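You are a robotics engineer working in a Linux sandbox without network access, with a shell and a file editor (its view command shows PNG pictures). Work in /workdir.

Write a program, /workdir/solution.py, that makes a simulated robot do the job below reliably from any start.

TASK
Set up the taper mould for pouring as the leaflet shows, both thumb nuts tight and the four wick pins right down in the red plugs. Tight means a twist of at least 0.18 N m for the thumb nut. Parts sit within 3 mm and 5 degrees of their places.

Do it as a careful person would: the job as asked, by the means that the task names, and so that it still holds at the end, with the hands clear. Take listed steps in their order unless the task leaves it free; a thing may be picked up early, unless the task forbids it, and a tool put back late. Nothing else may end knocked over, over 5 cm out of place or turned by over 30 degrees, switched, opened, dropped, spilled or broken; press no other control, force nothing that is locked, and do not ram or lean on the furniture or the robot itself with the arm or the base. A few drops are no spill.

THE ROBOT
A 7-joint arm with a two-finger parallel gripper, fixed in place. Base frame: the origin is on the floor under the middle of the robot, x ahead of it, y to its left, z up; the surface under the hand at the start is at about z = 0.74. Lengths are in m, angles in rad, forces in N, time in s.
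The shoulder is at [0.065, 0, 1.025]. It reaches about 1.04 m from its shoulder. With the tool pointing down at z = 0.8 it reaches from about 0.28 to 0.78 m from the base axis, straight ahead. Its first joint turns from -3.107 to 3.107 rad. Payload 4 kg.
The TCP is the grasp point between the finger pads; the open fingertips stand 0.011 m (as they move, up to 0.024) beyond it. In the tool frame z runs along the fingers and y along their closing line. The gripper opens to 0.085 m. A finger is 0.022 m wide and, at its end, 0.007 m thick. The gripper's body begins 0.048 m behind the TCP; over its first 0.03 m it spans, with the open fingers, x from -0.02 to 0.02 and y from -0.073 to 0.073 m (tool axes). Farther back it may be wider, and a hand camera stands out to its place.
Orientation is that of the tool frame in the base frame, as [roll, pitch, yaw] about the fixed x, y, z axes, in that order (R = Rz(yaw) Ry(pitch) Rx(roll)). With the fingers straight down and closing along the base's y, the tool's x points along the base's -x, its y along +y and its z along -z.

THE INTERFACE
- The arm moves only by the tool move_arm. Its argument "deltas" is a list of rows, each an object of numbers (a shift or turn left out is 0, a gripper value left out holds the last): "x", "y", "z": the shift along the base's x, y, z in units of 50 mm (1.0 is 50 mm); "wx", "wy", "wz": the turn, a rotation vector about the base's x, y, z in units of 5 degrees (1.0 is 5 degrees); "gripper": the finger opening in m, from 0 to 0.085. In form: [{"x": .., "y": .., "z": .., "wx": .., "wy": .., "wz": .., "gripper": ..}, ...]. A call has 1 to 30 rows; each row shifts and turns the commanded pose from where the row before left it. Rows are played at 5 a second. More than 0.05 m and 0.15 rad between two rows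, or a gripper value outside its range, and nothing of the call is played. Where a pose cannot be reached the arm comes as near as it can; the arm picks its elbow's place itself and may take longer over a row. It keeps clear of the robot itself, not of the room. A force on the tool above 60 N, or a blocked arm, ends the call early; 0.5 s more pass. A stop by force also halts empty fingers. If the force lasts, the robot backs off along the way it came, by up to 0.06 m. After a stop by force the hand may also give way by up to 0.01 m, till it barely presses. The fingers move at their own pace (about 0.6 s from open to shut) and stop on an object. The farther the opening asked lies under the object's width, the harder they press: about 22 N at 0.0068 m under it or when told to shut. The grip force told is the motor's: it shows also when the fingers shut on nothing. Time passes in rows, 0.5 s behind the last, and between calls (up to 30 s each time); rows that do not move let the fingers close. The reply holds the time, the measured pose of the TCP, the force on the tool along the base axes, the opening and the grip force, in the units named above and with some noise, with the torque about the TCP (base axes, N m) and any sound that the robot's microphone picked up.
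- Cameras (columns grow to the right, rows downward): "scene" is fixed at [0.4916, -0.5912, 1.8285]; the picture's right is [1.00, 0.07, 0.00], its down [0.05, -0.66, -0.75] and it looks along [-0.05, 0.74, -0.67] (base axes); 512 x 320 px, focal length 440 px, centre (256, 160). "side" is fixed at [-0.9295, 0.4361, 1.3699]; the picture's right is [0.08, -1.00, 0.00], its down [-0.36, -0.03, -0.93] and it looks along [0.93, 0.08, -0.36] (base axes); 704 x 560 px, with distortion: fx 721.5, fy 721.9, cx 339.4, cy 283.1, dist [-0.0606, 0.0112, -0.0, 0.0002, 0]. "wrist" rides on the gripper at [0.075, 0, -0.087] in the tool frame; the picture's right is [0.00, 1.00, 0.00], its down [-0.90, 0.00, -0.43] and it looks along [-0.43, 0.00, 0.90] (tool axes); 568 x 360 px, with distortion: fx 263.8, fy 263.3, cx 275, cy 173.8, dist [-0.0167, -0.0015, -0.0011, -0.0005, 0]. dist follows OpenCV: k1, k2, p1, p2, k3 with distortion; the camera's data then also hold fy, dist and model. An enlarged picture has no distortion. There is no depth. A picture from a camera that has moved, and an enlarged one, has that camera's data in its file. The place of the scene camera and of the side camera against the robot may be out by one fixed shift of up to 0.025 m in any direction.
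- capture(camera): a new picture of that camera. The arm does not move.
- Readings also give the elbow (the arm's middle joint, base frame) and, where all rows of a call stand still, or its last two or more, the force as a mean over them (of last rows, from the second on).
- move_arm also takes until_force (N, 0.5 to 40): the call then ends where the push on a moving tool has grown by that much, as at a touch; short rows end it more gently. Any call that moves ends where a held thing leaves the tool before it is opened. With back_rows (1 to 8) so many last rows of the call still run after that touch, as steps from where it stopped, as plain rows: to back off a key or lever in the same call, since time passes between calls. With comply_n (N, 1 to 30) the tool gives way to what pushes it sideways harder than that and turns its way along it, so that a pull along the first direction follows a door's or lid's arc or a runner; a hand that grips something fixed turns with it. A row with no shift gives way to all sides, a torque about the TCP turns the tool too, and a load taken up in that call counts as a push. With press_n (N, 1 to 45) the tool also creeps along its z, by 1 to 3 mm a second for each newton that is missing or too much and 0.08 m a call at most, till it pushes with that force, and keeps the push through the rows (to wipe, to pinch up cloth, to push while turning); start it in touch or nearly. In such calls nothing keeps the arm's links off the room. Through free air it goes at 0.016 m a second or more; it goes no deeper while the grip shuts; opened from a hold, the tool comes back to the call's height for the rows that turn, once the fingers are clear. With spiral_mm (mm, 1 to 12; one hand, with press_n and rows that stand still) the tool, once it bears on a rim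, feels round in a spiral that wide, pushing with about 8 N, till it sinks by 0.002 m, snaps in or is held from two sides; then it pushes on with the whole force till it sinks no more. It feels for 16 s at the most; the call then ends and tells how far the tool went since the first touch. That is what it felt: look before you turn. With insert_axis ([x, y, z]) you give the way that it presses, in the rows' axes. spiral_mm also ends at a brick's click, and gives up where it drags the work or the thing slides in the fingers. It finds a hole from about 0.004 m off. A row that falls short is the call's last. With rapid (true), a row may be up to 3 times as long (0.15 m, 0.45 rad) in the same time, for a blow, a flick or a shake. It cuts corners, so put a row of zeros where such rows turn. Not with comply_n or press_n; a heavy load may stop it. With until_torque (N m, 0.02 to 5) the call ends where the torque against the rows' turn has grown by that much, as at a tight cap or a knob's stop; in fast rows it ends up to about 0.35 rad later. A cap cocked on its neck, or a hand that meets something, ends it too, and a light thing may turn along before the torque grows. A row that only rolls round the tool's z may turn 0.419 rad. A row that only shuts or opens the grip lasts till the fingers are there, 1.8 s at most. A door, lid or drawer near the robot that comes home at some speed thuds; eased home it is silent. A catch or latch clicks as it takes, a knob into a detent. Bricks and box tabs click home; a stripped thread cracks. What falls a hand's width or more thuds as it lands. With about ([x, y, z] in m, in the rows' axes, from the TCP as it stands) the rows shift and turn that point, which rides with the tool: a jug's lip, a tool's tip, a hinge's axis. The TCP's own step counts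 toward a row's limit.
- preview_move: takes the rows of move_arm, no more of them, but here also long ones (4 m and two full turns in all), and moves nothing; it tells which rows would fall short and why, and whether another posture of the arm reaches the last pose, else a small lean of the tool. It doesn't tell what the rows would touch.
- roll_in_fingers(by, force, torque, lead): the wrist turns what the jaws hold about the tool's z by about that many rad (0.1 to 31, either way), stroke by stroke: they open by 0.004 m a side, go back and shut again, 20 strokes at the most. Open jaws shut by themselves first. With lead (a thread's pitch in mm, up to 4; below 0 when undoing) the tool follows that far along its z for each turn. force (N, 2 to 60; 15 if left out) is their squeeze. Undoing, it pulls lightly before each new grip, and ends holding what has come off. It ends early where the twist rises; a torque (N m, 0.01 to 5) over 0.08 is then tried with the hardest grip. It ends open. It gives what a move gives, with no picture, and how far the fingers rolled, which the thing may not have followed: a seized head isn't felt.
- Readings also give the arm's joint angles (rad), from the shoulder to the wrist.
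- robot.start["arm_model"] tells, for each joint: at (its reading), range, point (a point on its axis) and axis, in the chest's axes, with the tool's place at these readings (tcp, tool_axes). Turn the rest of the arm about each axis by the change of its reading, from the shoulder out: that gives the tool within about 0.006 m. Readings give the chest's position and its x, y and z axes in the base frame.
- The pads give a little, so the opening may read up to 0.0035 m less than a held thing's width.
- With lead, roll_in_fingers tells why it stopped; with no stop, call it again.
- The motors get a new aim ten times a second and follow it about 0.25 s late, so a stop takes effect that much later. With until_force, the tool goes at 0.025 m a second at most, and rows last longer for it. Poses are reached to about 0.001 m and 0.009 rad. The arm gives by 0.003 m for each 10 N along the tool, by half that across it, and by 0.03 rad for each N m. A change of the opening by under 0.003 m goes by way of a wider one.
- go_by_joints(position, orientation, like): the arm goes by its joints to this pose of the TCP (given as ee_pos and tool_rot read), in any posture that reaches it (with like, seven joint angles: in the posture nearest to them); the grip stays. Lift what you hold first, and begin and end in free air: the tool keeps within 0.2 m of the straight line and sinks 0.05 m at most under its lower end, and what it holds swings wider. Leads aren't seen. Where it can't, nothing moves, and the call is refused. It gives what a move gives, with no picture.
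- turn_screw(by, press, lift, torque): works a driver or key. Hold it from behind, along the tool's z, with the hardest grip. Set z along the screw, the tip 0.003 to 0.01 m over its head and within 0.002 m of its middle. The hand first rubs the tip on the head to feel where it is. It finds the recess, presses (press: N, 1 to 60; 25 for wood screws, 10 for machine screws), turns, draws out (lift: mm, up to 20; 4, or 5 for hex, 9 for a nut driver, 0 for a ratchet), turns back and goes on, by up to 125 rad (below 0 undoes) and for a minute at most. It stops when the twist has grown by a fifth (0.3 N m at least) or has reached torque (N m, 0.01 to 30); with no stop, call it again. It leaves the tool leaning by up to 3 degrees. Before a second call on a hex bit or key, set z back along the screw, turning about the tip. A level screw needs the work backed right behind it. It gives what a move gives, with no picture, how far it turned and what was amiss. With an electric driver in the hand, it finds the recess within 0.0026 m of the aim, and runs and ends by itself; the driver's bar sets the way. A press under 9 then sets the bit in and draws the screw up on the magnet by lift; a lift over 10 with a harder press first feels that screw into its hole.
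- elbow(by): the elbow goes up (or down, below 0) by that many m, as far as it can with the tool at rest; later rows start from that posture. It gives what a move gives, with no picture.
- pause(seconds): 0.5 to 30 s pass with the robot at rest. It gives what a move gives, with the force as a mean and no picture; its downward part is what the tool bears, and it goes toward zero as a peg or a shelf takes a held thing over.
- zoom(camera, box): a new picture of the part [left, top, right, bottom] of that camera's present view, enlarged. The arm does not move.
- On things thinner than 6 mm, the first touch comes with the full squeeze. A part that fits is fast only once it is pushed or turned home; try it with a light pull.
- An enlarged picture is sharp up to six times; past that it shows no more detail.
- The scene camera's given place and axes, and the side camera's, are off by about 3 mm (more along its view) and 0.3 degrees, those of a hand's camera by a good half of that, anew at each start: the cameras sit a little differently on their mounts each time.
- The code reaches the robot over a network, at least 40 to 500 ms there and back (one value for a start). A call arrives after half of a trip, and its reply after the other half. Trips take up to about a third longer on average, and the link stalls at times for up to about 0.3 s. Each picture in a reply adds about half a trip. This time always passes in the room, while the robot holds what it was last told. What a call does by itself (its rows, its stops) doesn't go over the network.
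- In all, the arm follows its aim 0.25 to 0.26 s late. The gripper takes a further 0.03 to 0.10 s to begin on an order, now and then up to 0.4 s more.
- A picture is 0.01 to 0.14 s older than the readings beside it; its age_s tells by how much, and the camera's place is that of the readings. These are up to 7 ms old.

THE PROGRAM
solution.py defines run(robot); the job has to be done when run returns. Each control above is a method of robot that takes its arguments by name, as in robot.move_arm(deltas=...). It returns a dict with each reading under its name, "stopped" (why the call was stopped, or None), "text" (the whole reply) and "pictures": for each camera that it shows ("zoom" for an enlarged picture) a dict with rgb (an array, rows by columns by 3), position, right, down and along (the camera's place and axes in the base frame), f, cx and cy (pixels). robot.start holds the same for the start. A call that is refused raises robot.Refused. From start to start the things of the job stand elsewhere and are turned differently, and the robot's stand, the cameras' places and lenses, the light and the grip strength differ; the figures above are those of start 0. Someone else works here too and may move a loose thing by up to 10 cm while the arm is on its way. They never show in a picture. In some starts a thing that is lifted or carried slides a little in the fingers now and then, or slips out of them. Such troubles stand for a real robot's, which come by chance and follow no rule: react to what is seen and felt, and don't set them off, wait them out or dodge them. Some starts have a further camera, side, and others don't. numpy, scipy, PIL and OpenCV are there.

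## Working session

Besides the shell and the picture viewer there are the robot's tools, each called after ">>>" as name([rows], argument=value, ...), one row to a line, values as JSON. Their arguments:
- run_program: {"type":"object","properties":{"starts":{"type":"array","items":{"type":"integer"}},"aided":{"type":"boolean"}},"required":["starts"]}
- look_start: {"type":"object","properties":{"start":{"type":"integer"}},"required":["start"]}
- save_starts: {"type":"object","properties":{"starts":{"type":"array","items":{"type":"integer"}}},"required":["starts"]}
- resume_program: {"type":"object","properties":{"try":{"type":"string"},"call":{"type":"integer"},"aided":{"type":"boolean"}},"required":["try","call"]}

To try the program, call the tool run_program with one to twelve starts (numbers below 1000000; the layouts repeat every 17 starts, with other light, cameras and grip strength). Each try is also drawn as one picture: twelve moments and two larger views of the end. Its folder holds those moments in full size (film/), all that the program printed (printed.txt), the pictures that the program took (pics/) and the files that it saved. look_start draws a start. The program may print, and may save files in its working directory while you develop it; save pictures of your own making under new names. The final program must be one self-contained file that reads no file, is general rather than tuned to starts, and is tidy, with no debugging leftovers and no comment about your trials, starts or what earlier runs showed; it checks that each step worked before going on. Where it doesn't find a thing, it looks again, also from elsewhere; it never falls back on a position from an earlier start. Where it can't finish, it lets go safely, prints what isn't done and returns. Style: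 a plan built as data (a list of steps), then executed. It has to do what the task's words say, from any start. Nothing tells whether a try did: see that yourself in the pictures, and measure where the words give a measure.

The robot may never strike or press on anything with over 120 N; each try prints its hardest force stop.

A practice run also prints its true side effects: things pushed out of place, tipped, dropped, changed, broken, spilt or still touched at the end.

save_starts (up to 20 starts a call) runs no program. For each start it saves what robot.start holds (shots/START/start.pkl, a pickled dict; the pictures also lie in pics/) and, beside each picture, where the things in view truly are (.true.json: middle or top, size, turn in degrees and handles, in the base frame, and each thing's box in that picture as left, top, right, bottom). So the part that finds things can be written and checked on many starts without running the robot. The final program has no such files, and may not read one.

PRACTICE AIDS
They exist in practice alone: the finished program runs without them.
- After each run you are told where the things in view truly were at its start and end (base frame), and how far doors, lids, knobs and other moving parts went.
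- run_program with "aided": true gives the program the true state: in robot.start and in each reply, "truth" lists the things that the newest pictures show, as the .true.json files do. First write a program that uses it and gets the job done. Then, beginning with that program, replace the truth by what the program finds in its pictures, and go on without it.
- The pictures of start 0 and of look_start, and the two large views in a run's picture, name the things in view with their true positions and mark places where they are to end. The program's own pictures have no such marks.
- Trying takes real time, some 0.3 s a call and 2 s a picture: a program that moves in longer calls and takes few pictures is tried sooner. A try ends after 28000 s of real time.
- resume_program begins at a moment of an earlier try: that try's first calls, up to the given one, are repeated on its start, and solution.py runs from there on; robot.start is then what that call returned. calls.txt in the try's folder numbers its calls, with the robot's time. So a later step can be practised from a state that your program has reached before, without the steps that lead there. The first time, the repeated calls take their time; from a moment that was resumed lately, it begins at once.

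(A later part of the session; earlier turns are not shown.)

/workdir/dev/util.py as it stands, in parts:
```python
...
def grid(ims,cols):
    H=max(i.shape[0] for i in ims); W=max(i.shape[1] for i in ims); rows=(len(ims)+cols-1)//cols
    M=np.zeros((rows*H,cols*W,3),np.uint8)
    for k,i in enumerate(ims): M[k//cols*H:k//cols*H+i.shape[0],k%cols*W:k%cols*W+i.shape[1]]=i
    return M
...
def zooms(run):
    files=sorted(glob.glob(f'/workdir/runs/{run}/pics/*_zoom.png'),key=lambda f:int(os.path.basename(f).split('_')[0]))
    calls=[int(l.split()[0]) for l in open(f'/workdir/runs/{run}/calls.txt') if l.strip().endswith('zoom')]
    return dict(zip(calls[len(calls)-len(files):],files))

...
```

```bash
cd /workdir; grep -n -m1 -A32 "> fetch ('head'" runs/019_start120/trace.txt | cut -c1-220; echo; grep -n -B8 "!! Setback the head\|did not get there" runs/019_start120/trace.txt | cut -c1-220 | tail -75
```

```text
339:> fetch ('head', 0)
340-> stage ('head', [771.0, 485.0, 742.0], 0)
341-> take ('head', [771.0, 485.0, 742.0], 0) cost 10.6 tilt 40/40 open 54
342-   #258 t572 move[17]  p [ 675.3  428.8  961.2] F [ 0.1 -0.3 -1.6] w53.6 j3 -0.8 j7 -0.5 
343-     fit head pics [260] q1.00 d [-3.0  2.2  1.0] rot [ 0.1 -0.6 -0.3] foot0.2 err [ 0.4  0.9 -0.8] i74
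344-     fit head pics [260] q1.00 d [-0.0  0.0  0.0] rot [ 0.0 -0.0 -0.0] foot0.0 err [ 0.4  0.9 -1.0] i75
345-   #261 t575 move[9]  p [ 713.4  583.1  938.2] F [ 0.1 -0.2 -0.6] w53.6 j3 -0.6 j7 -0.7 
346-   #262 t581 move[8] {'until_force': 6} p [ 710.8  585.3  813.6] F [ 0.2 -0.4  0.6] w53.6 j3 -0.5 j7 -0.9 
347-     fit head pics [260, 263] q0.73 d [-0.2  0.1  0.6] rot [-0.5 -0.7 -0.2] foot0.6 err [ 0.1  1.1 -0.4] i76
348-     fit head pics [260, 263] q0.69 d [ 0.1 -0.1  0.0] rot [-0.0 -0.0  0.2] foot0.0 err [ 0.3  1.0 -1.0] i77
349-!! Setback the head is not as it was seen
350-> recover
351-   #264 t585 move[5] {'until_force': 20} p [ 710.4  585.5  864.6] F [ 0.8 -0.1 -0.3] w54.0 j3 -0.5 j7 -0.8 
352-> inspect
353-   #265 t592 move[30]  p [  472.5    19.1  1006.2] F [-0.6 -0.4 -0.4] w85.0 j3 -0.5 j7 -1.5 
354-   #266 t594 move[7]  p [ 461.9  -48.4 1024.2] F [ 1.0  1.0 -0.4] w85.0 j3 -0.4 j7 -1.7 
355-   #268 t599 move[19]  p [ 376.1  131.0  974.6] F [-0.3  0.5 -0.3] w85.0 j3 -0.8 j7 -2.4 
356-   #270 t604 move[23]  p [  543.6    70.2  1025.2] F [-0.1  0.1 -0.1] w85.0 j3 -1.0 j7 0.2 
357-   #272 t610 move[24]  p [ 495.6   55.4  934.1] F [-0.1 -0.1 -0.4] w85.0 j3 -0.6 j7 -2.0 
358-   #274 t617 move[30]  p [495.2 -24.7 933.2] F [-0.4 -0.6 -0.1] w85.0 j3 -1.4 j7 0.8 
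359-   #275 t619 move[3]  p [495.3 -24.6 933.3] F [ 0.4 -0.4  0.2] w85.0 j3 -1.4 j7 0.8 
360-     fit base pics [271, 273, 276] q0.88 d [ 0.1  0.1  0.0] rot [ 0.0  0.0  0.0] foot0.0 err [ 0.5  0.7  0.1] i78
361-     fit head pics [271, 273, 276] q0.04 d [ 0.5 -0.2  0.5] rot [ 1.7 -1.6 -0.1] foot110.5 err [-272.2 -470.7  109.5] i79
362-     fit tube pics [271, 273, 276] q0.93 d [-0.1 -1.1 -0.8] rot [ 0.1 -0.1 -0.0] foot25.2 err [-0.5 -0.1 -1.8] i80
363-     fit tube pics [271, 273, 276] q0.94 d [-0.8  0.1 -0.7] rot [ 0.1 -0.2 -0.0] foot25.3 err [-0.2  0.6 -1.7] i81
364-     fit tube pics [271, 273, 276] q0.88 d [-0.5 -1.0 -0.9] rot [ 0.1 -0.0 -0.0] foot25.1 err [ 0.2  0.5 -1.9] i82
365-     fit tube pics [271, 273, 276] q0.95 d [-0.8 -0.8 -0.9] rot [ 0.1 -0.2  0.0] foot25.1 err [-0.2  0.2 -1.9] i83
366-> search
367-   #277 t628 move[30]  p [  526.4   173.3  1126.2] F [ 0.3 -1.4  0.5] w85.0 j3 -0.6 j7 -1.7 
368-   #278 t630 move[5]  p [  525.9   190.9  1139.6] F [ 0.0 -0.1 -0.3] w85.0 j3 -0.6 j7 -1.9 
369-   #281 t633 move[8]  p [  470.9   290.7  1140.0] F [ 0.2  0.0  0.2] w85.0 j3 -0.7 j7 -2.0 
370-   #284 t636 move[8]  p [  395.9   375.9  1138.6] F [ 0.3 -0.2  0.0] w85.0 j3 -0.7 j7 -2.0 
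371-   #287 t639 move[8]  p [  301.6   442.0  1140.2] F [-0.8  0.8 -1.2] w85.0 j3 -0.7 j7 -2.0 

341-> take ('head', [771.0, 485.0, 742.0], 0) cost 10.6 tilt 40/40 open 54
342-   #258 t572 move[17]  p [ 675.3  428.8  961.2] F [ 0.1 -0.3 -1.6] w53.6 j3 -0.8 j7 -0.5 
343-     fit head pics [260] q1.00 d [-3.0  2.2  1.0] rot [ 0.1 -0.6 -0.3] foot0.2 err [ 0.4  0.9 -0.8] i74
344-     fit head pics [260] q1.00 d [-0.0  0.0  0.0] rot [ 0.0 -0.0 -0.0] foot0.0 err [ 0.4  0.9 -1.0] i75
345-   #261 t575 move[9]  p [ 713.4  583.1  938.2] F [ 0.1 -0.2 -0.6] w53.6 j3 -0.6 j7 -0.7 
346-   #262 t581 move[8] {'until_force': 6} p [ 710.8  585.3  813.6] F [ 0.2 -0.4  0.6] w53.6 j3 -0.5 j7 -0.9 
347-     fit head pics [260, 263] q0.73 d [-0.2  0.1  0.6] rot [-0.5 -0.7 -0.2] foot0.6 err [ 0.1  1.1 -0.4] i76
348-     fit head pics [260, 263] q0.69 d [ 0.1 -0.1  0.0] rot [-0.0 -0.0  0.2] foot0.0 err [ 0.3  1.0 -1.0] i77
349:!! Setback the head is not as it was seen
--
398-> take ('head', [761.0, 481.0, 743.0], 0) cost 12.9 tilt 40/40 open 54
399-   #314 t752 move[26]  p [ 665.0  425.1  961.7] F [-0.4  0.2 -0.6] w54.2 j3 -0.7 j7 -0.5 
400-     fit head pics [316] q1.00 d [-0.2  0.4  0.1] rot [-0.1 -0.5 -0.1] foot0.2 err [-0.2  0.7 -0.8] i84
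401-     fit head pics [316] q0.99 d [-0.0  0.0  0.0] rot [ 0.0 -0.0 -0.0] foot0.0 err [-0.2  0.7 -1.0] i85
402-   #317 t756 move[9]  p [ 696.9  577.0  929.5] F [-0.4  0.4  0.1] w54.2 j3 -0.6 j7 -0.8 
403-   #318 t762 move[7] {'until_force': 6} p [ 699.7  578.3  812.8] F [-0.8 -1.3 -0.2] w54.2 j3 -0.5 j7 -1.0 
404-     fit head pics [316, 319] q0.74 d [-0.3  0.2  0.7] rot [-0.7 -0.9 -0.3] foot0.7 err [-0.6  1.1 -0.3] i86
405-     fit head pics [316, 319] q0.68 d [ 0.2 -0.1  0.0] rot [-0.0 -0.0  0.3] foot0.0 err [-0.3  0.8 -1.0] i87
406:!! Setback the head is not as it was seen
--
469-> take ('head', [738.0, 470.0, 743.0], 0) cost 11.0 tilt 40/40 open 54
470-   #383 t987 move[26]  p [ 641.7  413.5  961.6] F [-0.7 -0.3 -0.7] w53.8 j3 -1.1 j7 -0.7 
471-     fit head pics [385] q0.99 d [-0.2  0.7  0.1] rot [-0.0 -0.5 -0.1] foot0.3 err [-0.2  0.4 -0.7] i94
472-     fit head pics [385] q0.99 d [-0.0  0.0  0.0] rot [ 0.0 -0.0 -0.0] foot0.0 err [-0.1  0.4 -1.0] i95
473-   #386 t991 move[9]  p [ 678.8  566.1  929.3] F [ 0.0 -0.3 -0.6] w53.8 j3 -0.8 j7 -1.0 
474-   #387 t996 move[7] {'until_force': 6} p [ 677.1  567.9  812.2] F [ 0.1  0.8  0.0] w53.8 j3 -0.7 j7 -1.2 
475-     fit head pics [385, 388] q0.77 d [-0.2  0.1  0.6] rot [-0.3 -0.9 -0.1] foot0.6 err [-0.5  0.6 -0.4] i96
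476-     fit head pics [385, 388] q0.72 d [ 0.1 -0.0  0.0] rot [-0.0 -0.0  0.1] foot0.0 err [-0.2  0.5 -1.0] i97
477:!! Setback the head is not as it was seen
--
526-> take ('head', [726.0, 463.0, 743.0], 0) cost 12.8 tilt 40/40 open 54
527-   #439 t1157 move[26]  p [ 630.5  406.8  960.6] F [ 0.6  0.6 -0.1] w54.3 j3 -1.1 j7 -0.7 
528-     fit head pics [441] q0.99 d [-0.2  0.9  0.1] rot [-0.0 -0.4 -0.1] foot0.3 err [ 0.2  1.2 -0.7] i104
529-     fit head pics [441] q0.99 d [ 0.0  0.0  0.0] rot [ 0.0 -0.0 -0.0] foot0.0 err [ 0.3  1.3 -1.0] i105
530-   #442 t1160 move[9]  p [ 666.6  558.6  928.3] F [ 0.1 -0.1  0.1] w54.3 j3 -0.9 j7 -1.0 
531-   #443 t1166 move[7] {'until_force': 6} p [ 664.0  564.0  813.9] F [ 0.2  0.7  0.0] w54.3 j3 -0.8 j7 -1.3 
532-     fit head pics [441, 444] q0.72 d [-0.1  0.0  0.5] rot [-0.3 -0.4 -0.1] foot0.5 err [ 0.1  1.4 -0.5] i106
533-     fit head pics [441, 444] q0.71 d [ 0.1  0.0  0.0] rot [-0.0 -0.0  0.1] foot0.0 err [ 0.2  1.3 -1.0] i107
534:!! Setback the head is not as it was seen
--
583-> take ('head', [705.0, 452.0, 743.0], 0) cost 11.5 tilt 40/40 open 54
584-   #495 t1326 move[26]  p [ 608.8  396.7  962.0] F [-1.0  0.0  0.7] w54.2 j3 -1.0 j7 -0.8 
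585-     fit head pics [497] q0.99 d [-0.4  0.4  0.1] rot [-0.0 -0.5 -0.1] foot0.2 err [-0.1  0.6 -0.8] i114
586-     fit head pics [497] q0.99 d [-0.0  0.0  0.0] rot [ 0.0 -0.0 -0.0] foot0.0 err [-0.1  0.7 -1.0] i115
587-   #498 t1330 move[9]  p [ 649.4  551.6  929.7] F [ 0.0 -0.3  0.8] w54.2 j3 -0.8 j7 -1.1 
588-   #499 t1335 move[7] {'until_force': 6} p [ 647.5  551.7  813.6] F [ 0.2 -0.7 -0.7] w54.2 j3 -0.6 j7 -1.4 
589-     fit head pics [497, 500] q0.75 d [-0.2  0.2  0.5] rot [-0.4 -0.9 -0.2] foot0.5 err [-0.4  0.9 -0.5] i116
590-     fit head pics [497, 500] q0.69 d [ 0.1 -0.1  0.0] rot [-0.0 -0.0  0.1] foot0.0 err [-0.2  0.8 -1.0] i117
591:!! Setback the head is not as it was seen
--
640-> take ('head', [682.0, 442.0, 743.0], 0) cost 11.3 tilt 40/40 open 54
641-   #551 t1495 move[26]  p [ 640.8  418.8  982.5] F [-0.7 -0.2 -0.1] w53.8 j3 -1.0 j7 -0.3 
642-     fit head pics [553] q1.00 d [-0.3  0.5  0.0] rot [-0.1 -0.8 -0.1] foot0.3 err [-0.1  0.3 -0.7] i124
643-     fit head pics [553] q1.00 d [-0.1 -0.1  0.0] rot [-0.0 -0.0 -0.0] foot0.0 err [-0.2  0.2 -1.0] i125
644-   #554 t1499 move[11]  p [ 628.9  544.5  927.8] F [ 0.0  0.2  0.0] w53.8 j3 -0.8 j7 -1.2 
645-   #555 t1504 move[7] {'until_force': 6} p [ 629.1  544.6  810.7] F [-0.4 -0.2  0.0] w53.8 j3 -0.7 j7 -1.5 
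646-     fit head pics [553, 556] q0.78 d [-0.4  0.1 -0.0] rot [-0.8  0.4  0.1] foot-0.0 err [-0.5  0.4 -1.0] i126
647-     fit head pics [553, 556] q0.72 d [ 0.3 -0.0  0.0] rot [-0.0 -0.0 -0.1] foot0.0 err [-0.3  0.3 -1.0] i127
648:!! Setback the head is not as it was seen
--
707-   #615 t1691 move[2]  p [ 675.1  424.5  765.6] F [ 0.0  0.6  0.2] w48.2 j3 -0.9 j7 -1.7 
708-   #616 t1693 move[5] {'until_force': 20} p [ 673.6  424.2  809.7] F [-0.5  0.5 -4.2] w48.2 j3 -0.9 j7 -1.7 
709-> set_down
710-   #617 t1700 move[30]  p [  468.0   390.5  1056.9] F [ 0.1  0.0 -3.0] w48.2 j3 0.3 j7 0.2 
711-   #618 t1702 move[9]  p [  456.2   387.5  1056.2] F [ 0.4  0.4 -2.4] w48.2 j3 0.3 j7 0.4 
712-   #619 t1703 move[2] {'until_force': 20} p [  456.1   386.8  1061.8] F [-0.3  0.4 -4.4] w48.2 j3 0.3 j7 0.4 
713-   #620 t1706 go_b[0]  p [  382.4   314.6  1062.2] F [-0.4 -0.1 -3.0] w48.2 j3 0.0 j7 0.0 
714-   #621 t1709 move[13]  p [  423.6   380.5  1055.2] F [-0.1 -0.2 -3.3] w48.2 j3 0.1 j7 0.7 
715:!! Setback the arm did not get there
```

```bash
cd /workdir; cat dev/show.py; sed -n 690,760p runs/019_start120/trace.txt | cut -c1-200 | grep -v "fit tube\|fit base"; python3 dev/show.py 019_start120:77,127 019_start121:$(grep -B1 "head is not as" runs/019_start121/trace.txt | grep -o "i[0-9]*$" | tr -d i)
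```

```text
import sys; sys.path.insert(0,'/workdir/dev')
from util import *
S=load_src(); ims=[]
for a in sys.argv[1:]:
    run,idx=a.split(':'); F=fits(S,run)
    for i in idx.split(','):
        k,g,p,s,r,mk=F[int(i)]; v=mk()[-1]; im=draw(S,k,p,v,scale=640/v.size[0]); cv2.putText(im,f'{run} i{i}',(5,15),0,.5,(255,255,255)); ims.append(im)
cv2.imwrite('/tmp/show.png',grid(ims,2 if len(ims)<5 else 3)); print('ok')
   #599 t1630 move[14]  p [ 535.6  188.1  965.7] F [-0.5  0.7 -0.6] w85.4 j3 -1.2 j7 -2.1 
   #601 t1633 move[11]  p [ 669.3  289.6  957.4] F [ 0.6 -0.3  0.9] w85.4 j3 -0.8 j7 -2.0 
   #603 t1638 move[22]  p [ 627.4  393.8  989.6] F [-0.5  0.6 -0.1] w85.4 j3 -0.9 j7 -0.4 
   #605 t1645 move[26]  p [ 541.3  418.3  958.5] F [ 0.8 -0.5  0.2] w85.4 j3 -1.1 j7 1.5 
     examine head pics 600 606 c26 cpu9 q0.93 [ 672.0  434.0  743.0] l0 e1;
> search
> stage ('head', [672.0, 434.0, 743.0], 0)
> take ('head', [672.0, 434.0, 743.0], 0) cost 6.2 tilt 30/30 open 66
   #607 t1674 move[26]  p [ 631.3  411.9  984.1] F [-0.2  0.2 -0.6] w66.4 j3 -0.9 j7 -0.3 
     fit head pics [609] q1.00 d [ 0.1  0.4 -0.1] rot [-0.1 -0.7 -0.1] foot0.2 err [ 0.7  0.8 -0.8] i134
     fit head pics [609] q1.00 d [-0.1 -0.1  0.0] rot [-0.0 -0.0 -0.0] foot0.0 err [ 0.7  0.8 -1.0] i135
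   #610 t1679 move[20]  p [ 658.0  412.9  928.3] F [-0.4  0.1 -0.4] w66.4 j3 -0.9 j7 -1.8 
   #611 t1685 move[7] {'until_force': 6} p [ 676.0  423.1  812.1] F [-0.4  0.1 -0.8] w66.4 j3 -0.9 j7 -1.8 
     fit head pics [609, 612] q0.93 d [ 0.2  0.1  0.1] rot [-0.1 -0.4  0.1] foot0.1 err [ 0.8  0.9 -0.9] i136
     fit head pics [609, 612] q0.92 d [-0.1 -0.1 -0.0] rot [-0.0 -0.0 -0.0] foot-0.0 err [ 0.8  0.8 -1.0] i137
   #613 t1688 move[6] {'until_force': 6} p [ 675.8  425.3  765.7] F [ 0.2  0.0  0.2] w66.4 j3 -0.9 j7 -1.7 
   #614 t1689 move[2] {'until_force': 6} p [ 675.5  424.8  766.0] F [-0.5  0.4 -0.8] w66.4 j3 -0.9 j7 -1.7 
   #615 t1691 move[2]  p [ 675.1  424.5  765.6] F [ 0.0  0.6  0.2] w48.2 j3 -0.9 j7 -1.7 
   #616 t1693 move[5] {'until_force': 20} p [ 673.6  424.2  809.7] F [-0.5  0.5 -4.2] w48.2 j3 -0.9 j7 -1.7 
> set_down
   #617 t1700 move[30]  p [  468.0   390.5  1056.9] F [ 0.1  0.0 -3.0] w48.2 j3 0.3 j7 0.2 
   #618 t1702 move[9]  p [  456.2   387.5  1056.2] F [ 0.4  0.4 -2.4] w48.2 j3 0.3 j7 0.4 
   #619 t1703 move[2] {'until_force': 20} p [  456.1   386.8  1061.8] F [-0.3  0.4 -4.4] w48.2 j3 0.3 j7 0.4 
   #620 t1706 go_b[0]  p [  382.4   314.6  1062.2] F [-0.4 -0.1 -3.0] w48.2 j3 0.0 j7 0.0 
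   #621 t1709 move[13]  p [  423.6   380.5  1055.2] F [-0.1 -0.2 -3.3] w48.2 j3 0.1 j7 0.7 
!! Setback the arm did not get there
> recover
   #622 t1710 move[2] {'until_force': 20} p [  423.4   381.2  1059.3] F [-1.0  0.2 -3.3] w48.2 j3 0.4 j7 0.8 
> put_away
> set_down
   #623 t1724 move[6]  p [  425.3   380.5  1060.6] F [-0.4 -1.0 -3.0] w48.2 j3 0.4 j7 0.8 
   #624 t1725 move[2] {'until_force': 20} p [  426.0   379.7  1063.4] F [-0.3  0.1 -3.2] w48.2 j3 0.4 j7 0.8 
   #625 t1728 go_b[0]  p [  426.1   379.6  1063.8] F [-0.7  0.4 -3.1] w48.2 j3 0.0 j7 1.2 
   #626 t1731 move[11]  p [  438.1   379.2  1056.2] F [ 0.5  0.3 -3.2] w48.2 j3 0.6 j7 1.0 
> look_in_hand
     fit head pics [627] q0.54 d [-0.3 -0.6  0.3] rot [ 0.3  0.1 -0.1] foot289.8 err [-1.2 -1.1 -1.2] i138
     fit head pics [627] q0.49 d [ 2.3 -0.5  2.5] rot [-0.0  0.2 -0.0] foot289.4 err [-1.0 -5.1 -1.6] i139
     fit head pics [627] q0.44 d [-3.9  0.5  1.4] rot [-0.2  1.7 -0.8] foot287.9 err [-0.1  0.4 -3.2] i140
     fit head pics [627] q0.48 d [ 0.5  0.9 -2.9] rot [ 0.6  0.3 -0.3] foot287.0 err [ 0.4 -1.7 -4.0] i141
     fit head pics [627] q0.44 d [ 1.6  0.5 -0.9] rot [ 0.7 -0.5  0.0] foot287.4 err [ 0.2 -6.9 -3.6] i142
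     fit head pics [627] q0.46 d [ 0.7 -0.5 -2.8] rot [-0.3  0.2  0.2] foot284.1 err [-1.4  3.8 -6.9] i143
     fit head pics [627] q0.50 d [-0.5 -0.7 -4.0] rot [-0.4  0.6  0.4] foot283.1 err [-1.2 -4.9 -8.0] i144
     fit head pics [627] q0.46 d [ 0.2 -0.9 -0.3] rot [-0.4  1.0  0.5] foot282.2 err [ -1.2 -11.3  -8.8] i145
     fit head pics [627] q0.35 d [-0.8  0.3 -5.7] rot [ 0.1 -0.5  0.6] foot282.0 err [-0.4  1.2 -9.0] i146
     fit head pics [627] q0.18 d [ 0.2  0.1  2.0] rot [-0.3  1.0 -0.1] foot288.5 err [-0.5 -1.8 -2.5] i147
     fit head pics [627] q0.24 d [-1.0  0.1  0.4] rot [ 0.3 -0.7  0.3] foot293.3 err [-0.3 -7.2  2.3] i148
     fit head pics [627] q0.18 d [-5.1 -0.3  2.0] rot [ 0.1  1.2  0.3] foot288.3 err [-0.9 -1.2 -2.7] i149
     fit head pics [627] q0.33 d [-3.7 -0.3  0.2] rot [-0.2  2.6  0.2] foot286.6 err [-0.7 -7.4 -4.4] i150
     fit head pics [627] q0.33 d [ 2.4 -0.3 -0.5] rot [-0.2  2.8  0.3] foot287.2 err [-0.7 -7.0 -3.8] i151
     fit head pics [627] q0.20 d [ 0.2 -0.4 -2.5] rot [-0.8  1.5  0.2] foot284.5 err [-1.2  2.8 -6.5] i152
     fit head pics [627] q0.17 d [ 3.2 -0.1 -4.2] rot [-0.3  0.7  0.4] foot282.1 err [-0.7 -1.7 -9.0] i153
     fit head pics [627] q0.32 d [ 1.7 -0.2 -4.6] rot [-0.4  2.0  0.2] foot285.8 err [-0.6 -8.4 -5.2] i154
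     fit head pics [627] q0.26 d [-1.4 -0.2 -5.4] rot [-0.4  3.6  0.1] foot282.5 err [-0.9 -0.3 -8.5] i155
     fit head pics [627] q0.25 d [-1.2 -0.1  2.2] rot [ 0.1 -4.5  0.4] foot288.3 err [-0.7 -1.9 -2.8] i156
     fit head pics [627] q0.29 d [-3.6  0.3  2.0] rot [ 0.1 -2.8  0.3] foot292.4 err [-0.1 -9.5  1.2] i157
     fit head pics [627] q0.19 d [-1.7 -0.2  1.4] rot [-0.2 -1.4  0.3] foot286.6 err [-1.0  2.9 -4.6] i158
     fit head pics [627] q0.22 d [ 1.0 -0.2 -2.0] rot [ 0.1 -1.1  0.0] foot285.7 err [-0.8 -1.1 -5.5] i159
     fit head pics [627] q0.18 d [-1.4 -0.0  1.7] rot [ 0.7 -1.4  0.9] foot286.3 err [ -0.3 -10.3  -4.9] i160
     fit head pics [627] q0.26 d [-2.7 -0.3 -0.8] rot [-0.3 -2.1  0.0] foot283.6 err [-1.0  0.4 -7.5] i161
     fit head pics [627] q0.21 d [-2.2 -0.1 -2.7] rot [-0.2 -1.8  0.3] foot282.4 err [-0.6 -6.3 -8.7] i162
     fit head pics [627] q0.24 d [ 3.2 -0.3 -3.0] rot [-0.3 -1.5  0.2] foot283.1 err [-0.8 -6.8 -8.1] i163
     fit head pics [627] q0.19 d [-2.2  0.0 -1.7] rot [-0.3 -0.9  0.2] foot278.9 err [ -0.6  -1.5 -12.3] i164
     fit head pics [627] q0.13 d [-0.2 -0.5 -1.6] rot [-0.5  1.4 -0.1] foot292.7 err [-1.2 -0.8  1.5] i165
     fit head pics [627] q0.12 d [-0.7 -0.3  0.5] rot [-0.4  1.6 -0.3] foot293.7 err [-0.8 -7.5  2.5] i166
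     fit head pics [627] q0.14 d [-2.2 -0.4  0.1] rot [-0.5  4.3 -0.6] foot289.4 err [-1.2  1.7 -1.8] i167
     fit head pics [627] q0.12 d [ 0.4 -0.0 -2.0] rot [-0.3  5.7 -0.6] foot287.4 err [-0.6 -3.3 -3.7] i168
     fit head pics [627] q0.16 d [-1.1 -0.3 -1.5] rot [-0.5  3.2 -0.3] foot290.4 err [-0.6 -9.8 -0.8] i169
     fit head pics [627] q0.15 d [ 0.2 -0.3 -2.4] rot [-0.6  4.3 -1.4] foot285.1 err [-1.0  2.3 -6.0] i170
     fit head pics [627] q0.08 d [-3.3 -0.4 -1.6] rot [-0.6  2.8 -0.8] foot283.4 err [-0.7 -9.1 -7.8] i171
     fit head pics [627] q0.16 d [ 1.9 -0.2 -1.4] rot [-0.4  4.7 -1.0] foot283.6 err [ -0.5 -10.2  -7.6] i172
     fit head pics [627] q0.14 d [-0.7 -0.0 -1.2] rot [ 0.2  3.0  0.2] foot279.1 err [ -0.5  -1.6 -12.1] i173
ok
```

View /tmp/show.png

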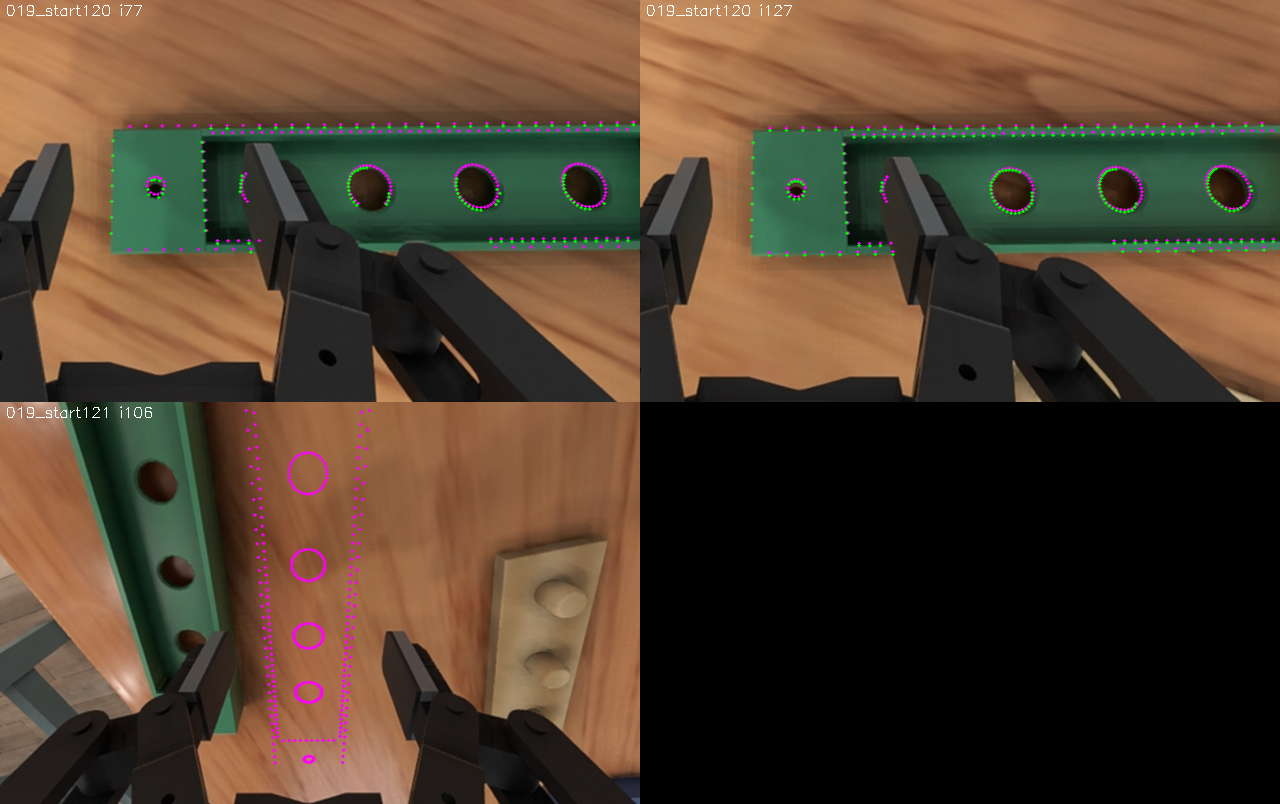

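```bash
cd /workdir; for s in 120 121 124 127; do echo "=== $s"; awk '/PRACTICE DROP (nut|pin)|pin has left/{f=1} f' runs/019_start$s/trace.txt | grep -v "fit \(base\|head\|tube\|guide\|plug\)\|move\[[0-9]*\]  p.*w8[45]" | cut -c1-210 | grep -v "fit pin.*foot\(2\|3\)[0-9]\.\|fit nut.*foot14" | head -60; done
```

```text
=== 120
** PRACTICE DROP nut [583.9 -51.6 942.5]
!! Setback the nut has left the fingers
> recover
   #730 t2113 move[5] {'until_force': 20} p [582.5 -51.5 992.2] F [-0.4 -0.4  0.3] w0.1 j3 -0.2 j7 -1.0 
> inspect
     fit nut pics [736, 738, 741] q0.07 d [-0.3 -0.6 -3.1] rot [ 0.3  0.1 -0.0] foot138.9 err [230.4  -1.9  -5.0] i237
> search
     find nut pics 744 757 c27 cpu1 q0.72 [596.0 -58.0 749.0] l0 e270;
> study ('nut', [596.0, -58.0, 749.0], 0)
     examine nut pics 759 765 c28 cpu1 q0.90 [596.0 -58.0 748.0] l2 e270;
   stock missing [] leaflet True [('pin', 2, 1), ('pin', 4, 1), ('pin', 3, 0), ('pin', 2, 1), ('nut', 270, 2)]
> place ('nut', 115)
> fetch ('nut', 115)
> stage ('nut', [596.0, -58.0, 748.0], 2)
> drag ('nut', [596.0, -58.0, 748.0], 2)
!! Unfinished the nut cannot be gripped
> leave
   #766 t2216 move[5] {'until_force': 20} p [ 554.7  -34.0 1035.4] F [-0.6 -0.3 -0.5] w84.6 j3 -1.4 j7 2.0 
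=== 121
** PRACTICE DROP pin [ 564.1 -140.9 1051.7]
!! Setback the pin has left the fingers
> recover
   #651 t2084 move[5] {'until_force': 20} p [ 563.4 -140.1 1101.5] F [ 0.8 -0.6 -0.5] w0.2 j3 -0.4 j7 -0.2 
> inspect
> search
     find pin pics 663 676 c14 cpu6 q0.95 [ 678.0 -181.0  746.0] l107 e1; q0.51 [ 601.0  184.0  747.0] l132 e55;
> study ('pin', [678.0, -181.0, 746.0], 107)
     examine pin pics 678 684 c15 cpu1 q0.93 [ 678.0 -181.0  748.0] l106 e0;
   stock missing [] leaflet True [('pin', 0, 106)]
> place ('pin', 69)
> fetch ('pin', 69)
> stage ('pin', [678.0, -181.0, 748.0], 106)
> take ('pin', [678.0, -181.0, 748.0], 106) cost 2.8 tilt 22/0 open 31
   #685 t2189 move[30]  p [ 637.1 -157.6  988.8] F [ 0.4 -0.7  0.3] w30.5 j3 -0.3 j7 -0.4 
     fit pin pics [687] q0.97 d [-0.3 -0.2 -1.0] rot [ 0.0  0.0 -0.1] foot42.8 err [-0.4 -0.0 -0.7] i221
     fit pin pics [687] q0.97 d [-0.0  0.0 -0.0] rot [ 0.0  0.0  0.0] foot42.5 err [-0.4 -0.0 -1.0] i222
   #688 t2194 move[10]  p [ 651.0 -179.1  938.8] F [ 0.4 -0.4 -0.6] w30.5 j3 -0.4 j7 -0.2 
   #689 t2199 move[7] {'until_force': 6} p [ 674.4 -186.1  835.5] F [ 0.2  0.5 -0.5] w30.5 j3 -0.3 j7 -0.2 
     fit pin pics [687, 690] q0.80 d [ 0.4  0.3 -0.0] rot [ 0.1  0.2  0.3] foot42.8 err [-0.1 -0.0 -0.9] i223
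     fit pin pics [687, 690] q0.79 d [ 0.0 -0.0 -0.0] rot [ 0.0  0.0 -0.0] foot42.9 err [-0.1 -0.0 -0.8] i224
   #691 t2204 move[8] {'until_force': 6} p [ 675.6 -186.7  769.7] F [-1.0 -0.4 -0.8] w30.5 j3 -0.3 j7 -0.1 
   #692 t2205 move[2]  p [ 675.6 -186.8  769.9] F [ 0.8 -0.4  0.3] w12.8 j3 -0.3 j7 -0.1 
   #693 t2208 move[4] {'until_force': 20} p [ 675.7 -186.0  805.6] F [ 0.5  0.6 -0.3] w12.8 j3 -0.3 j7 -0.2 
> set_down
   #694 t2215 move[30]  p [ 568.5 -330.0  943.1] F [ 0.3 -1.8 -0.7] w12.8 j3 0.2 j7 -2.5 
   #695 t2217 move[6]  p [ 569.1 -329.0  943.2] F [ 0.5  0.1  0.8] w12.8 j3 0.2 j7 -2.5 
   #696 t2226 move[19] {'until_force': 5} p [ 568.9 -329.0  768.4] F [ 0.1 -0.7  0.6] w12.8 j3 0.2 j7 -2.4 stopped in row 19: the force on the tool changed by as much as was asked; the commanded pose now lies o
> let_go
   #697 t2227 move[2]  p [ 568.9 -329.0  768.4] F [ 0.0  0.5  0.0] w20.7 j3 0.2 j7 -2.4 
   #698 t2230 move[5] {'until_force': 20} p [ 568.5 -329.2  813.4] F [-0.6 -0.3  0.3] w20.7 j3 0.2 j7 -2.5 
> stage ('pin', [563.0, -329.0, 745.0], 90)
> take ('pin', [563.0, -329.0, 745.0], 90) cost 0.1 tilt 0/0 open 31
   #699 t2244 move[30]  p [ 564.3 -329.0  937.7] F [-0.3 -1.0 -0.2] w31.0 j3 -0.5 j7 0.4 
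   #700 t2246 move[3]  p [ 562.8 -329.2  938.8] F [ 0.5  0.6  0.1] w31.0 j3 -0.5 j7 0.4 
     fit pin pics [702] q0.86 d [ 1.0  0.3 -0.7] rot [ 0.0  0.2  0.1] foot5.2 err [ 0.2 -0.5  0.3] i225
     fit pin pics [702] q0.89 d [ 0.3 -0.0 -0.0] rot [ 0.0  0.0  0.0] foot5.9 err [ 0.5 -0.5  1.1] i226
   #703 t2254 move[8] {'until_force': 6} p [ 564.8 -328.7  800.3] F [ 0.2  0.9  0.3] w31.0 j3 -0.4 j7 0.3 
     fit pin pics [702, 704] q0.92 d [-0.0  0.3  0.1] rot [ 0.0  0.3 -0.1] foot5.4 err [ 0.4 -0.4  0.9] i227
     fit pin pics [702, 704] q0.92 d [-0.0  0.0  0.0] rot [ 0.0  0.0 -0.0] foot5.4 err [ 0.4 -0.4  0.9] i228
   #705 t2257 move[5] {'until_force': 6} p [ 564.9 -329.0  768.1] F [-0.1 -0.2  0.3] w31.0 j3 -0.4 j7 0.3 
   #706 t2259 move[2]  p [ 565.0 -329.0  768.3] F [-0.1  0.5  0.1] w13.0 j3 -0.4 j7 0.3 
   #707 t2262 move[5] {'until_force': 20} p [ 565.3 -329.1  818.3] F [ 0.5  0.1 -0.7] w13.0 j3 -0.4 j7 0.3 
> set_down
   #708 t2266 move[12]  p [ 503.2 -326.9  943.8] F [-0.1 -0.7  0.2] w13.0 j3 -0.5 j7 0.4 
   #709 t2268 move[6]  p [ 503.3 -326.9  943.9] F [ 0.5 -0.4  0.0] w13.0 j3 -0.5 j7 0.3 
   #710 t2276 move[19] {'until_force': 5} p [ 503.5 -327.9  767.8] F [ 1.1 -0.2  0.5] w13.0 j3 -0.4 j7 0.3 stopped in row 19: the force on the tool changed by as much as was asked; the commanded pose now lies o
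> let_go
   #711 t2278 move[2]  p [ 503.5 -328.0  767.7] F [-0.4 -0.6 -0.2] w20.9 j3 -0.4 j7 0.3 
   #712 t2281 move[5] {'until_force': 20} p [ 503.5 -327.6  813.1] F [ 0.3 -1.4  0.2] w20.9 j3 -0.4 j7 0.3 
> stage ('pin', [503.0, -328.0, 745.0], 90)
> take ('pin', [503.0, -328.0, 745.0], 90) cost 0.3 tilt 0/0 open 31
   #713 t2293 move[8]  p [ 503.5 -327.1  938.2] F [ 0.0 -0.9  0.4] w30.9 j3 -0.5 j7 0.3 
     fit pin pics [715] q0.87 d [ 0.0 -0.9 -0.2] rot [ 0.0  0.0  0.3] foot5.5 err [ 0.0 -0.6  0.6] i229
     fit pin pics [715] q0.86 d [ 0.2 -0.0 -0.0] rot [ 0.0  0.0  0.0] foot6.1 err [ 0.2 -0.6  1.2] i230
   #716 t2301 move[8] {'until_force': 6} p [ 502.9 -328.5  800.9] F [ 0.4  0.0 -1.0] w30.9 j3 -0.4 j7 0.3 
     fit pin pics [715, 717] q0.91 d [ 0.0  0.2  0.2] rot [ 0.0  0.2 -0.1] foot5.9 err [ 0.3 -0.4  1.2] i231
     fit pin pics [715, 717] q0.91 d [-0.1  0.0  0.0] rot [ 0.0  0.0  0.0] foot5.7 err [ 0.2 -0.4  1.0] i232
   #718 t2305 move[5] {'until_force': 6} p [ 503.5 -328.5  768.5] F [ 0.6 -0.4  0.9] w30.9 j3 -0.4 j7 0.3 
   #719 t2306 move[2]  p [ 503.7 -328.6  768.8] F [ 0.6 -0.2 -0.4] w12.6 j3 -0.4 j7 0.3 
=== 124
!! Setback the pin has left the fingers
> recover
   #626 t1842 move[5] {'until_force': 20} p [  567.8   137.4  1101.9] F [-0.7  0.1  0.0] w0.1 j3 -0.1 j7 -0.0 
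> inspect
> search
     find pin pics 640 653 c15 cpu23 q0.45 [ 575.0  181.0  880.0] l125 e82; q0.41 [ 408.0  137.0  879.0] l82 e43;
> study ('pin', [575.0, 181.0, 880.0], 125)
     examine pin pics 655 661 c16 cpu27 q0.59 [ 567.0  211.0  865.0] l8 e80;
> study ('pin', [408.0, 137.0, 879.0], 82)
     examine pin pics 664 670 c17 cpu40 q0.38 [ 407.0  134.0  876.0] l84 e43;
> study ('pin', [562.0, 210.0, 882.0], 80)
     examine pin pics 673 679 c18 cpu41 q0.52 [ 563.0  210.0  869.0] l83 e37;
   stock missing [('pin', 1)] leaflet True []
     find pin pics 682 722 c19 cpu44 q0.47 [874.0 -53.0 744.0] l94 e304; q0.39 [ 576.0  180.0  881.0] l16 e53;
> study ('pin', [874.0, -53.0, 744.0], 94)
     examine pin pics 724 730 c20 cpu16 q0.35 [ 884.0   20.0  746.0] l89 e355;
> study ('pin', [576.0, 180.0, 881.0], 16)
     examine pin pics 732 739 c21 cpu38 q0.51 [ 577.0  184.0  867.0] l87 e33;
> study ('pin', [545.0, 207.0, 1003.0], 1)
     examine pin pics 742 748 c22 cpu38 q0.50 [ 578.0  183.0  866.0] l4 e69;
   stock missing [('pin', 1)] leaflet True []
     find pin pics 751 791 c23 cpu43 q0.50 [874.0 -53.0 745.0] l102 e305; q0.47 [ 374.0 -477.0 1003.0] l0 e619;
> study ('pin', [874.0, -53.0, 745.0], 102)
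     examine pin pics 793 799 c24 cpu12 q0.29 [ 884.0   17.0  746.0] l89 e357;
> study ('pin', [308.0, -360.0, 881.0], 35)
     examine pin pics 802 808 c25 cpu12 q0.30 [ 361.0 -243.0  886.0] l31 e349;
> study ('pin', [564.0, 210.0, 881.0], 41)
     examine pin pics 811 817 c26 cpu34 q0.54 [ 570.0  210.0  864.0] l28 e92;
   stock missing [('pin', 1)] leaflet True []
> place ('pin', 69)
> fetch ('pin', 69)
!! Unfinished no further pin is to be seen
> leave
   #818 t2511 move[5] {'until_force': 20} p [  337.7   201.9  1177.9] F [-0.4  0.3  0.1] w84.6 j3 -0.7 j7 2.3 
=== 127
** PRACTICE DROP pin [ 550.1 -130.0 1052.0]
!! Setback the pin has left the fingers
> recover
   #630 t2010 move[5] {'until_force': 20} p [ 548.6 -128.7 1100.7] F [ 0.6 -0.3 -0.2] w0.1 j3 -0.2 j7 1.0 
> inspect
> search
     find pin pics 644 657 c18 cpu29 q0.70 [ 641.0 -213.0  742.0] l120 e28; q0.54 [ 633.0 -212.0  765.0] l74 e7; q0.52 [ 423.0   43.0  890.0] l1 e1;
> study ('pin', [641.0, -213.0, 742.0], 120)
     examine pin pics 659 665 c19 cpu20 q0.73 [ 640.0 -213.0  745.0] l88 e2;
> study ('pin', [633.0, -212.0, 765.0], 74)
     examine pin pics 668 674 c20 cpu15 q0.21 [ 640.0 -212.0  758.0] l78 e2;
> study ('pin', [423.0, 43.0, 890.0], 1)
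     examine pin pics 677 683 c21 cpu52 q0.66 [ 422.0   45.0  888.0] l2 e4;
   stock missing [] leaflet True [('pin', 2, 88)]
> place ('pin', 69)
> fetch ('pin', 69)
> stage ('pin', [640.0, -213.0, 745.0], 88)
> take ('pin', [640.0, -213.0, 745.0], 88) cost 2.7 tilt 2/0 open 31
   #684 t2242 move[30]  p [ 626.9 -163.6  928.1] F [ 0.2  0.3  0.0] w30.5 j3 -0.1 j7 -0.6 
   #685 t2244 move[5]  p [ 637.9 -207.7  924.6] F [ 0.1  0.6 -0.2] w30.6 j3 -0.0 j7 -0.7 
     fit pin pics [687] q0.84 d [-1.1 -0.1 -0.5] rot [-0.4 -0.2 -0.1] foot-0.4 err [-1.1  0.8 -2.4] i183
     fit pin pics [687] q0.82 d [ 0.2 -0.4 -0.0] rot [-0.0 -0.0 -0.1] foot1.3 err [-0.8  0.5 -0.7] i184
   #688 t2250 move[8] {'until_force': 6} p [ 636.9 -211.4  803.8] F [-0.6 -1.0 -0.4] w30.6 j3 -0.0 j7 -0.7 
     fit pin pics [687, 689] q0.88 d [-0.2  0.1 -0.2] rot [-0.4 -0.2  0.1] foot0.2 err [-1.0  0.5 -1.4] i185
     fit pin pics [687, 689] q0.85 d [ 0.2 -0.3 -0.0] rot [-0.1 -0.0 -0.0] foot1.2 err [-0.8  0.2 -0.3] i186
   #690 t2253 move[5] {'until_force': 6} p [ 636.1 -210.8  774.8] F [-1.2  0.0  6.0] w30.8 j3 -0.0 j7 -0.7 
   #691 t2254 move[2] {'until_force': 6} p [ 636.4 -210.7  774.7] F [-2.2 -0.3  6.4] w31.4 j3 -0.0 j7 -0.7 
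   #692 t2255 move[2] {'until_force': 6} p [ 636.6 -210.8  774.7] F [-1.9 -0.8  6.1] w31.4 j3 -0.0 j7 -0.8 
   #693 t2256 move[2] {'until_force': 6} p [ 637.0 -210.6  774.3] F [-2.1 -1.4  6.5] w31.4 j3 -0.0 j7 -0.8 
   #694 t2257 move[2] {'until_force': 6} p [ 638.2 -209.7  774.6] F [-2.9 -0.4  7.3] w31.4 j3 -0.0 j7 -0.8 
   #695 t2259 move[2]  p [ 640.0 -208.6  776.5] F [-0.1  0.0  8.2] w0.0 j3 -0.0 j7 -0.8 
   #696 t2261 move[2]  p [ 640.1 -208.6  776.8] F [ 0.8 -0.9 -0.1] w31.0 j3 -0.0 j7 -0.8 
!! Setback the fingers did not close on the pin
> recover
   #697 t2264 move[5] {'until_force': 20} p [ 637.5 -208.0  821.4] F [ 0.4 -0.7  0.4] w31.0 j3 -0.0 j7 -0.7 
> inspect
> search
     find pin pics 711 724 c22 cpu36 q0.71 [ 644.0 -212.0  741.0] l121 e28; q0.61 [ 419.0   44.0  883.0] l20 e22; q0.51 [ 535.0   40.0  867.0] l0 e71;
> study ('pin', [644.0, -212.0, 741.0], 121)
     examine pin pics 726 732 c23 cpu21 q0.63 [ 643.0 -210.0  744.0] l88 e2;
> study ('pin', [419.0, 44.0, 883.0], 20)
     examine pin pics 735 739 c24 cpu35 q0.68 [ 422.0   45.0  887.0] l1 e2;
> study ('pin', [535.0, 40.0, 867.0], 0)
     examine pin pics 742 749 c25 cpu37 q0.68 [ 575.0   26.0  745.0] l100 e99;
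   stock missing [] leaflet True [('pin', 99, 100)]
> place ('pin', 69)
> fetch ('pin', 69)
> stage ('pin', [575.0, 26.0, 745.0], 100)
> drag ('pin', [575.0, 26.0, 745.0], 100)
> stage ('pin', [575.0, 26.0, 745.0], 100)
> drag ('pin', [575.0, 26.0, 745.0], 100)
!! Unfinished the pin cannot be gripped
> leave
   #750 t2496 move[2] {'until_force': 20} p [ 535.6  220.8  995.8] F [ 0.6 -0.8  0.6] w85.3 j3 -0.1 j7 0.8 
```

```bash
cd /workdir; cat > /tmp/v.py <<'E'
import sys; sys.path.insert(0,'/workdir/dev')
from util import *
ims=[]
for a in sys.argv[1:]:
    run,idx=a.split(':'); P=zooms(run)
    for i in idx.split(','):
        im=cv2.imread(P[int(i)]); cv2.putText(im,f'{run} #{i}',(5,15),0,.5,(255,255,255)); ims.append(im)
cv2.imwrite('/tmp/show.png',grid(ims,2 if len(ims)<5 else 3)); print('ok')
E
grep -n "examine\|^   #6[4-5][0-9]" runs/019_start124/trace.txt | sed -n 1,12p | cut -c1-120; python3 /tmp/v.py 019_start120:759,765 019_start124:655,657,659,661 019_start127:665,687,689
```

```text
39:     examine tube pics 58 64 c7 cpu1 q0.92 [ 609.0  431.0  774.0] l58 e1;
46:     examine tube pics 67 73 c8 cpu14 q0.61 [733.0 -38.0 748.0] l90 e486;
53:     examine tube pics 76 82 c9 cpu13 q0.40 [815.0 -37.0 748.0] l90 e512;
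100:     examine plug pics 122 128 c12 cpu1 q0.89 [ 479.0  347.0  747.0] l0 e1;
353:     examine tube pics 301 307 c14 cpu1 q0.93 [ 375.0  355.0  783.0] l1 e2;
870:   #642 t1891 move[8]  p [  557.4    78.1  1139.9] F [ 0.1  0.1  0.0] w84.6 j3 0.1 j7 -1.7 
871:   #645 t1894 move[8]  p [  527.5   187.9  1139.7] F [-0.3 -0.4  0.9] w84.6 j3 0.1 j7 -1.8 
872:   #648 t1897 move[8]  p [  471.9   289.7  1139.6] F [ 0.5  0.2  0.4] w84.6 j3 -0.0 j7 -1.8 
873:   #651 t1900 move[8]  p [  397.3   373.7  1138.9] F [ 0.6 -0.7  0.1] w84.6 j3 -0.1 j7 -1.8 
876:   #654 t1929 move[20]  p [  447.8    13.1  1075.3] F [-0.1 -0.3  0.3] w84.6 j3 0.4 j7 -1.1 
877:   #656 t1935 move[26]  p [  497.0   145.0  1147.6] F [ 0.4  0.2 -0.9] w84.6 j3 -0.1 j7 0.2 
878:   #658 t1940 move[19]  p [  473.9   279.3  1118.2] F [-0.8  0.4 -0.4] w84.6 j3 -0.3 j7 1.1 
ok
```

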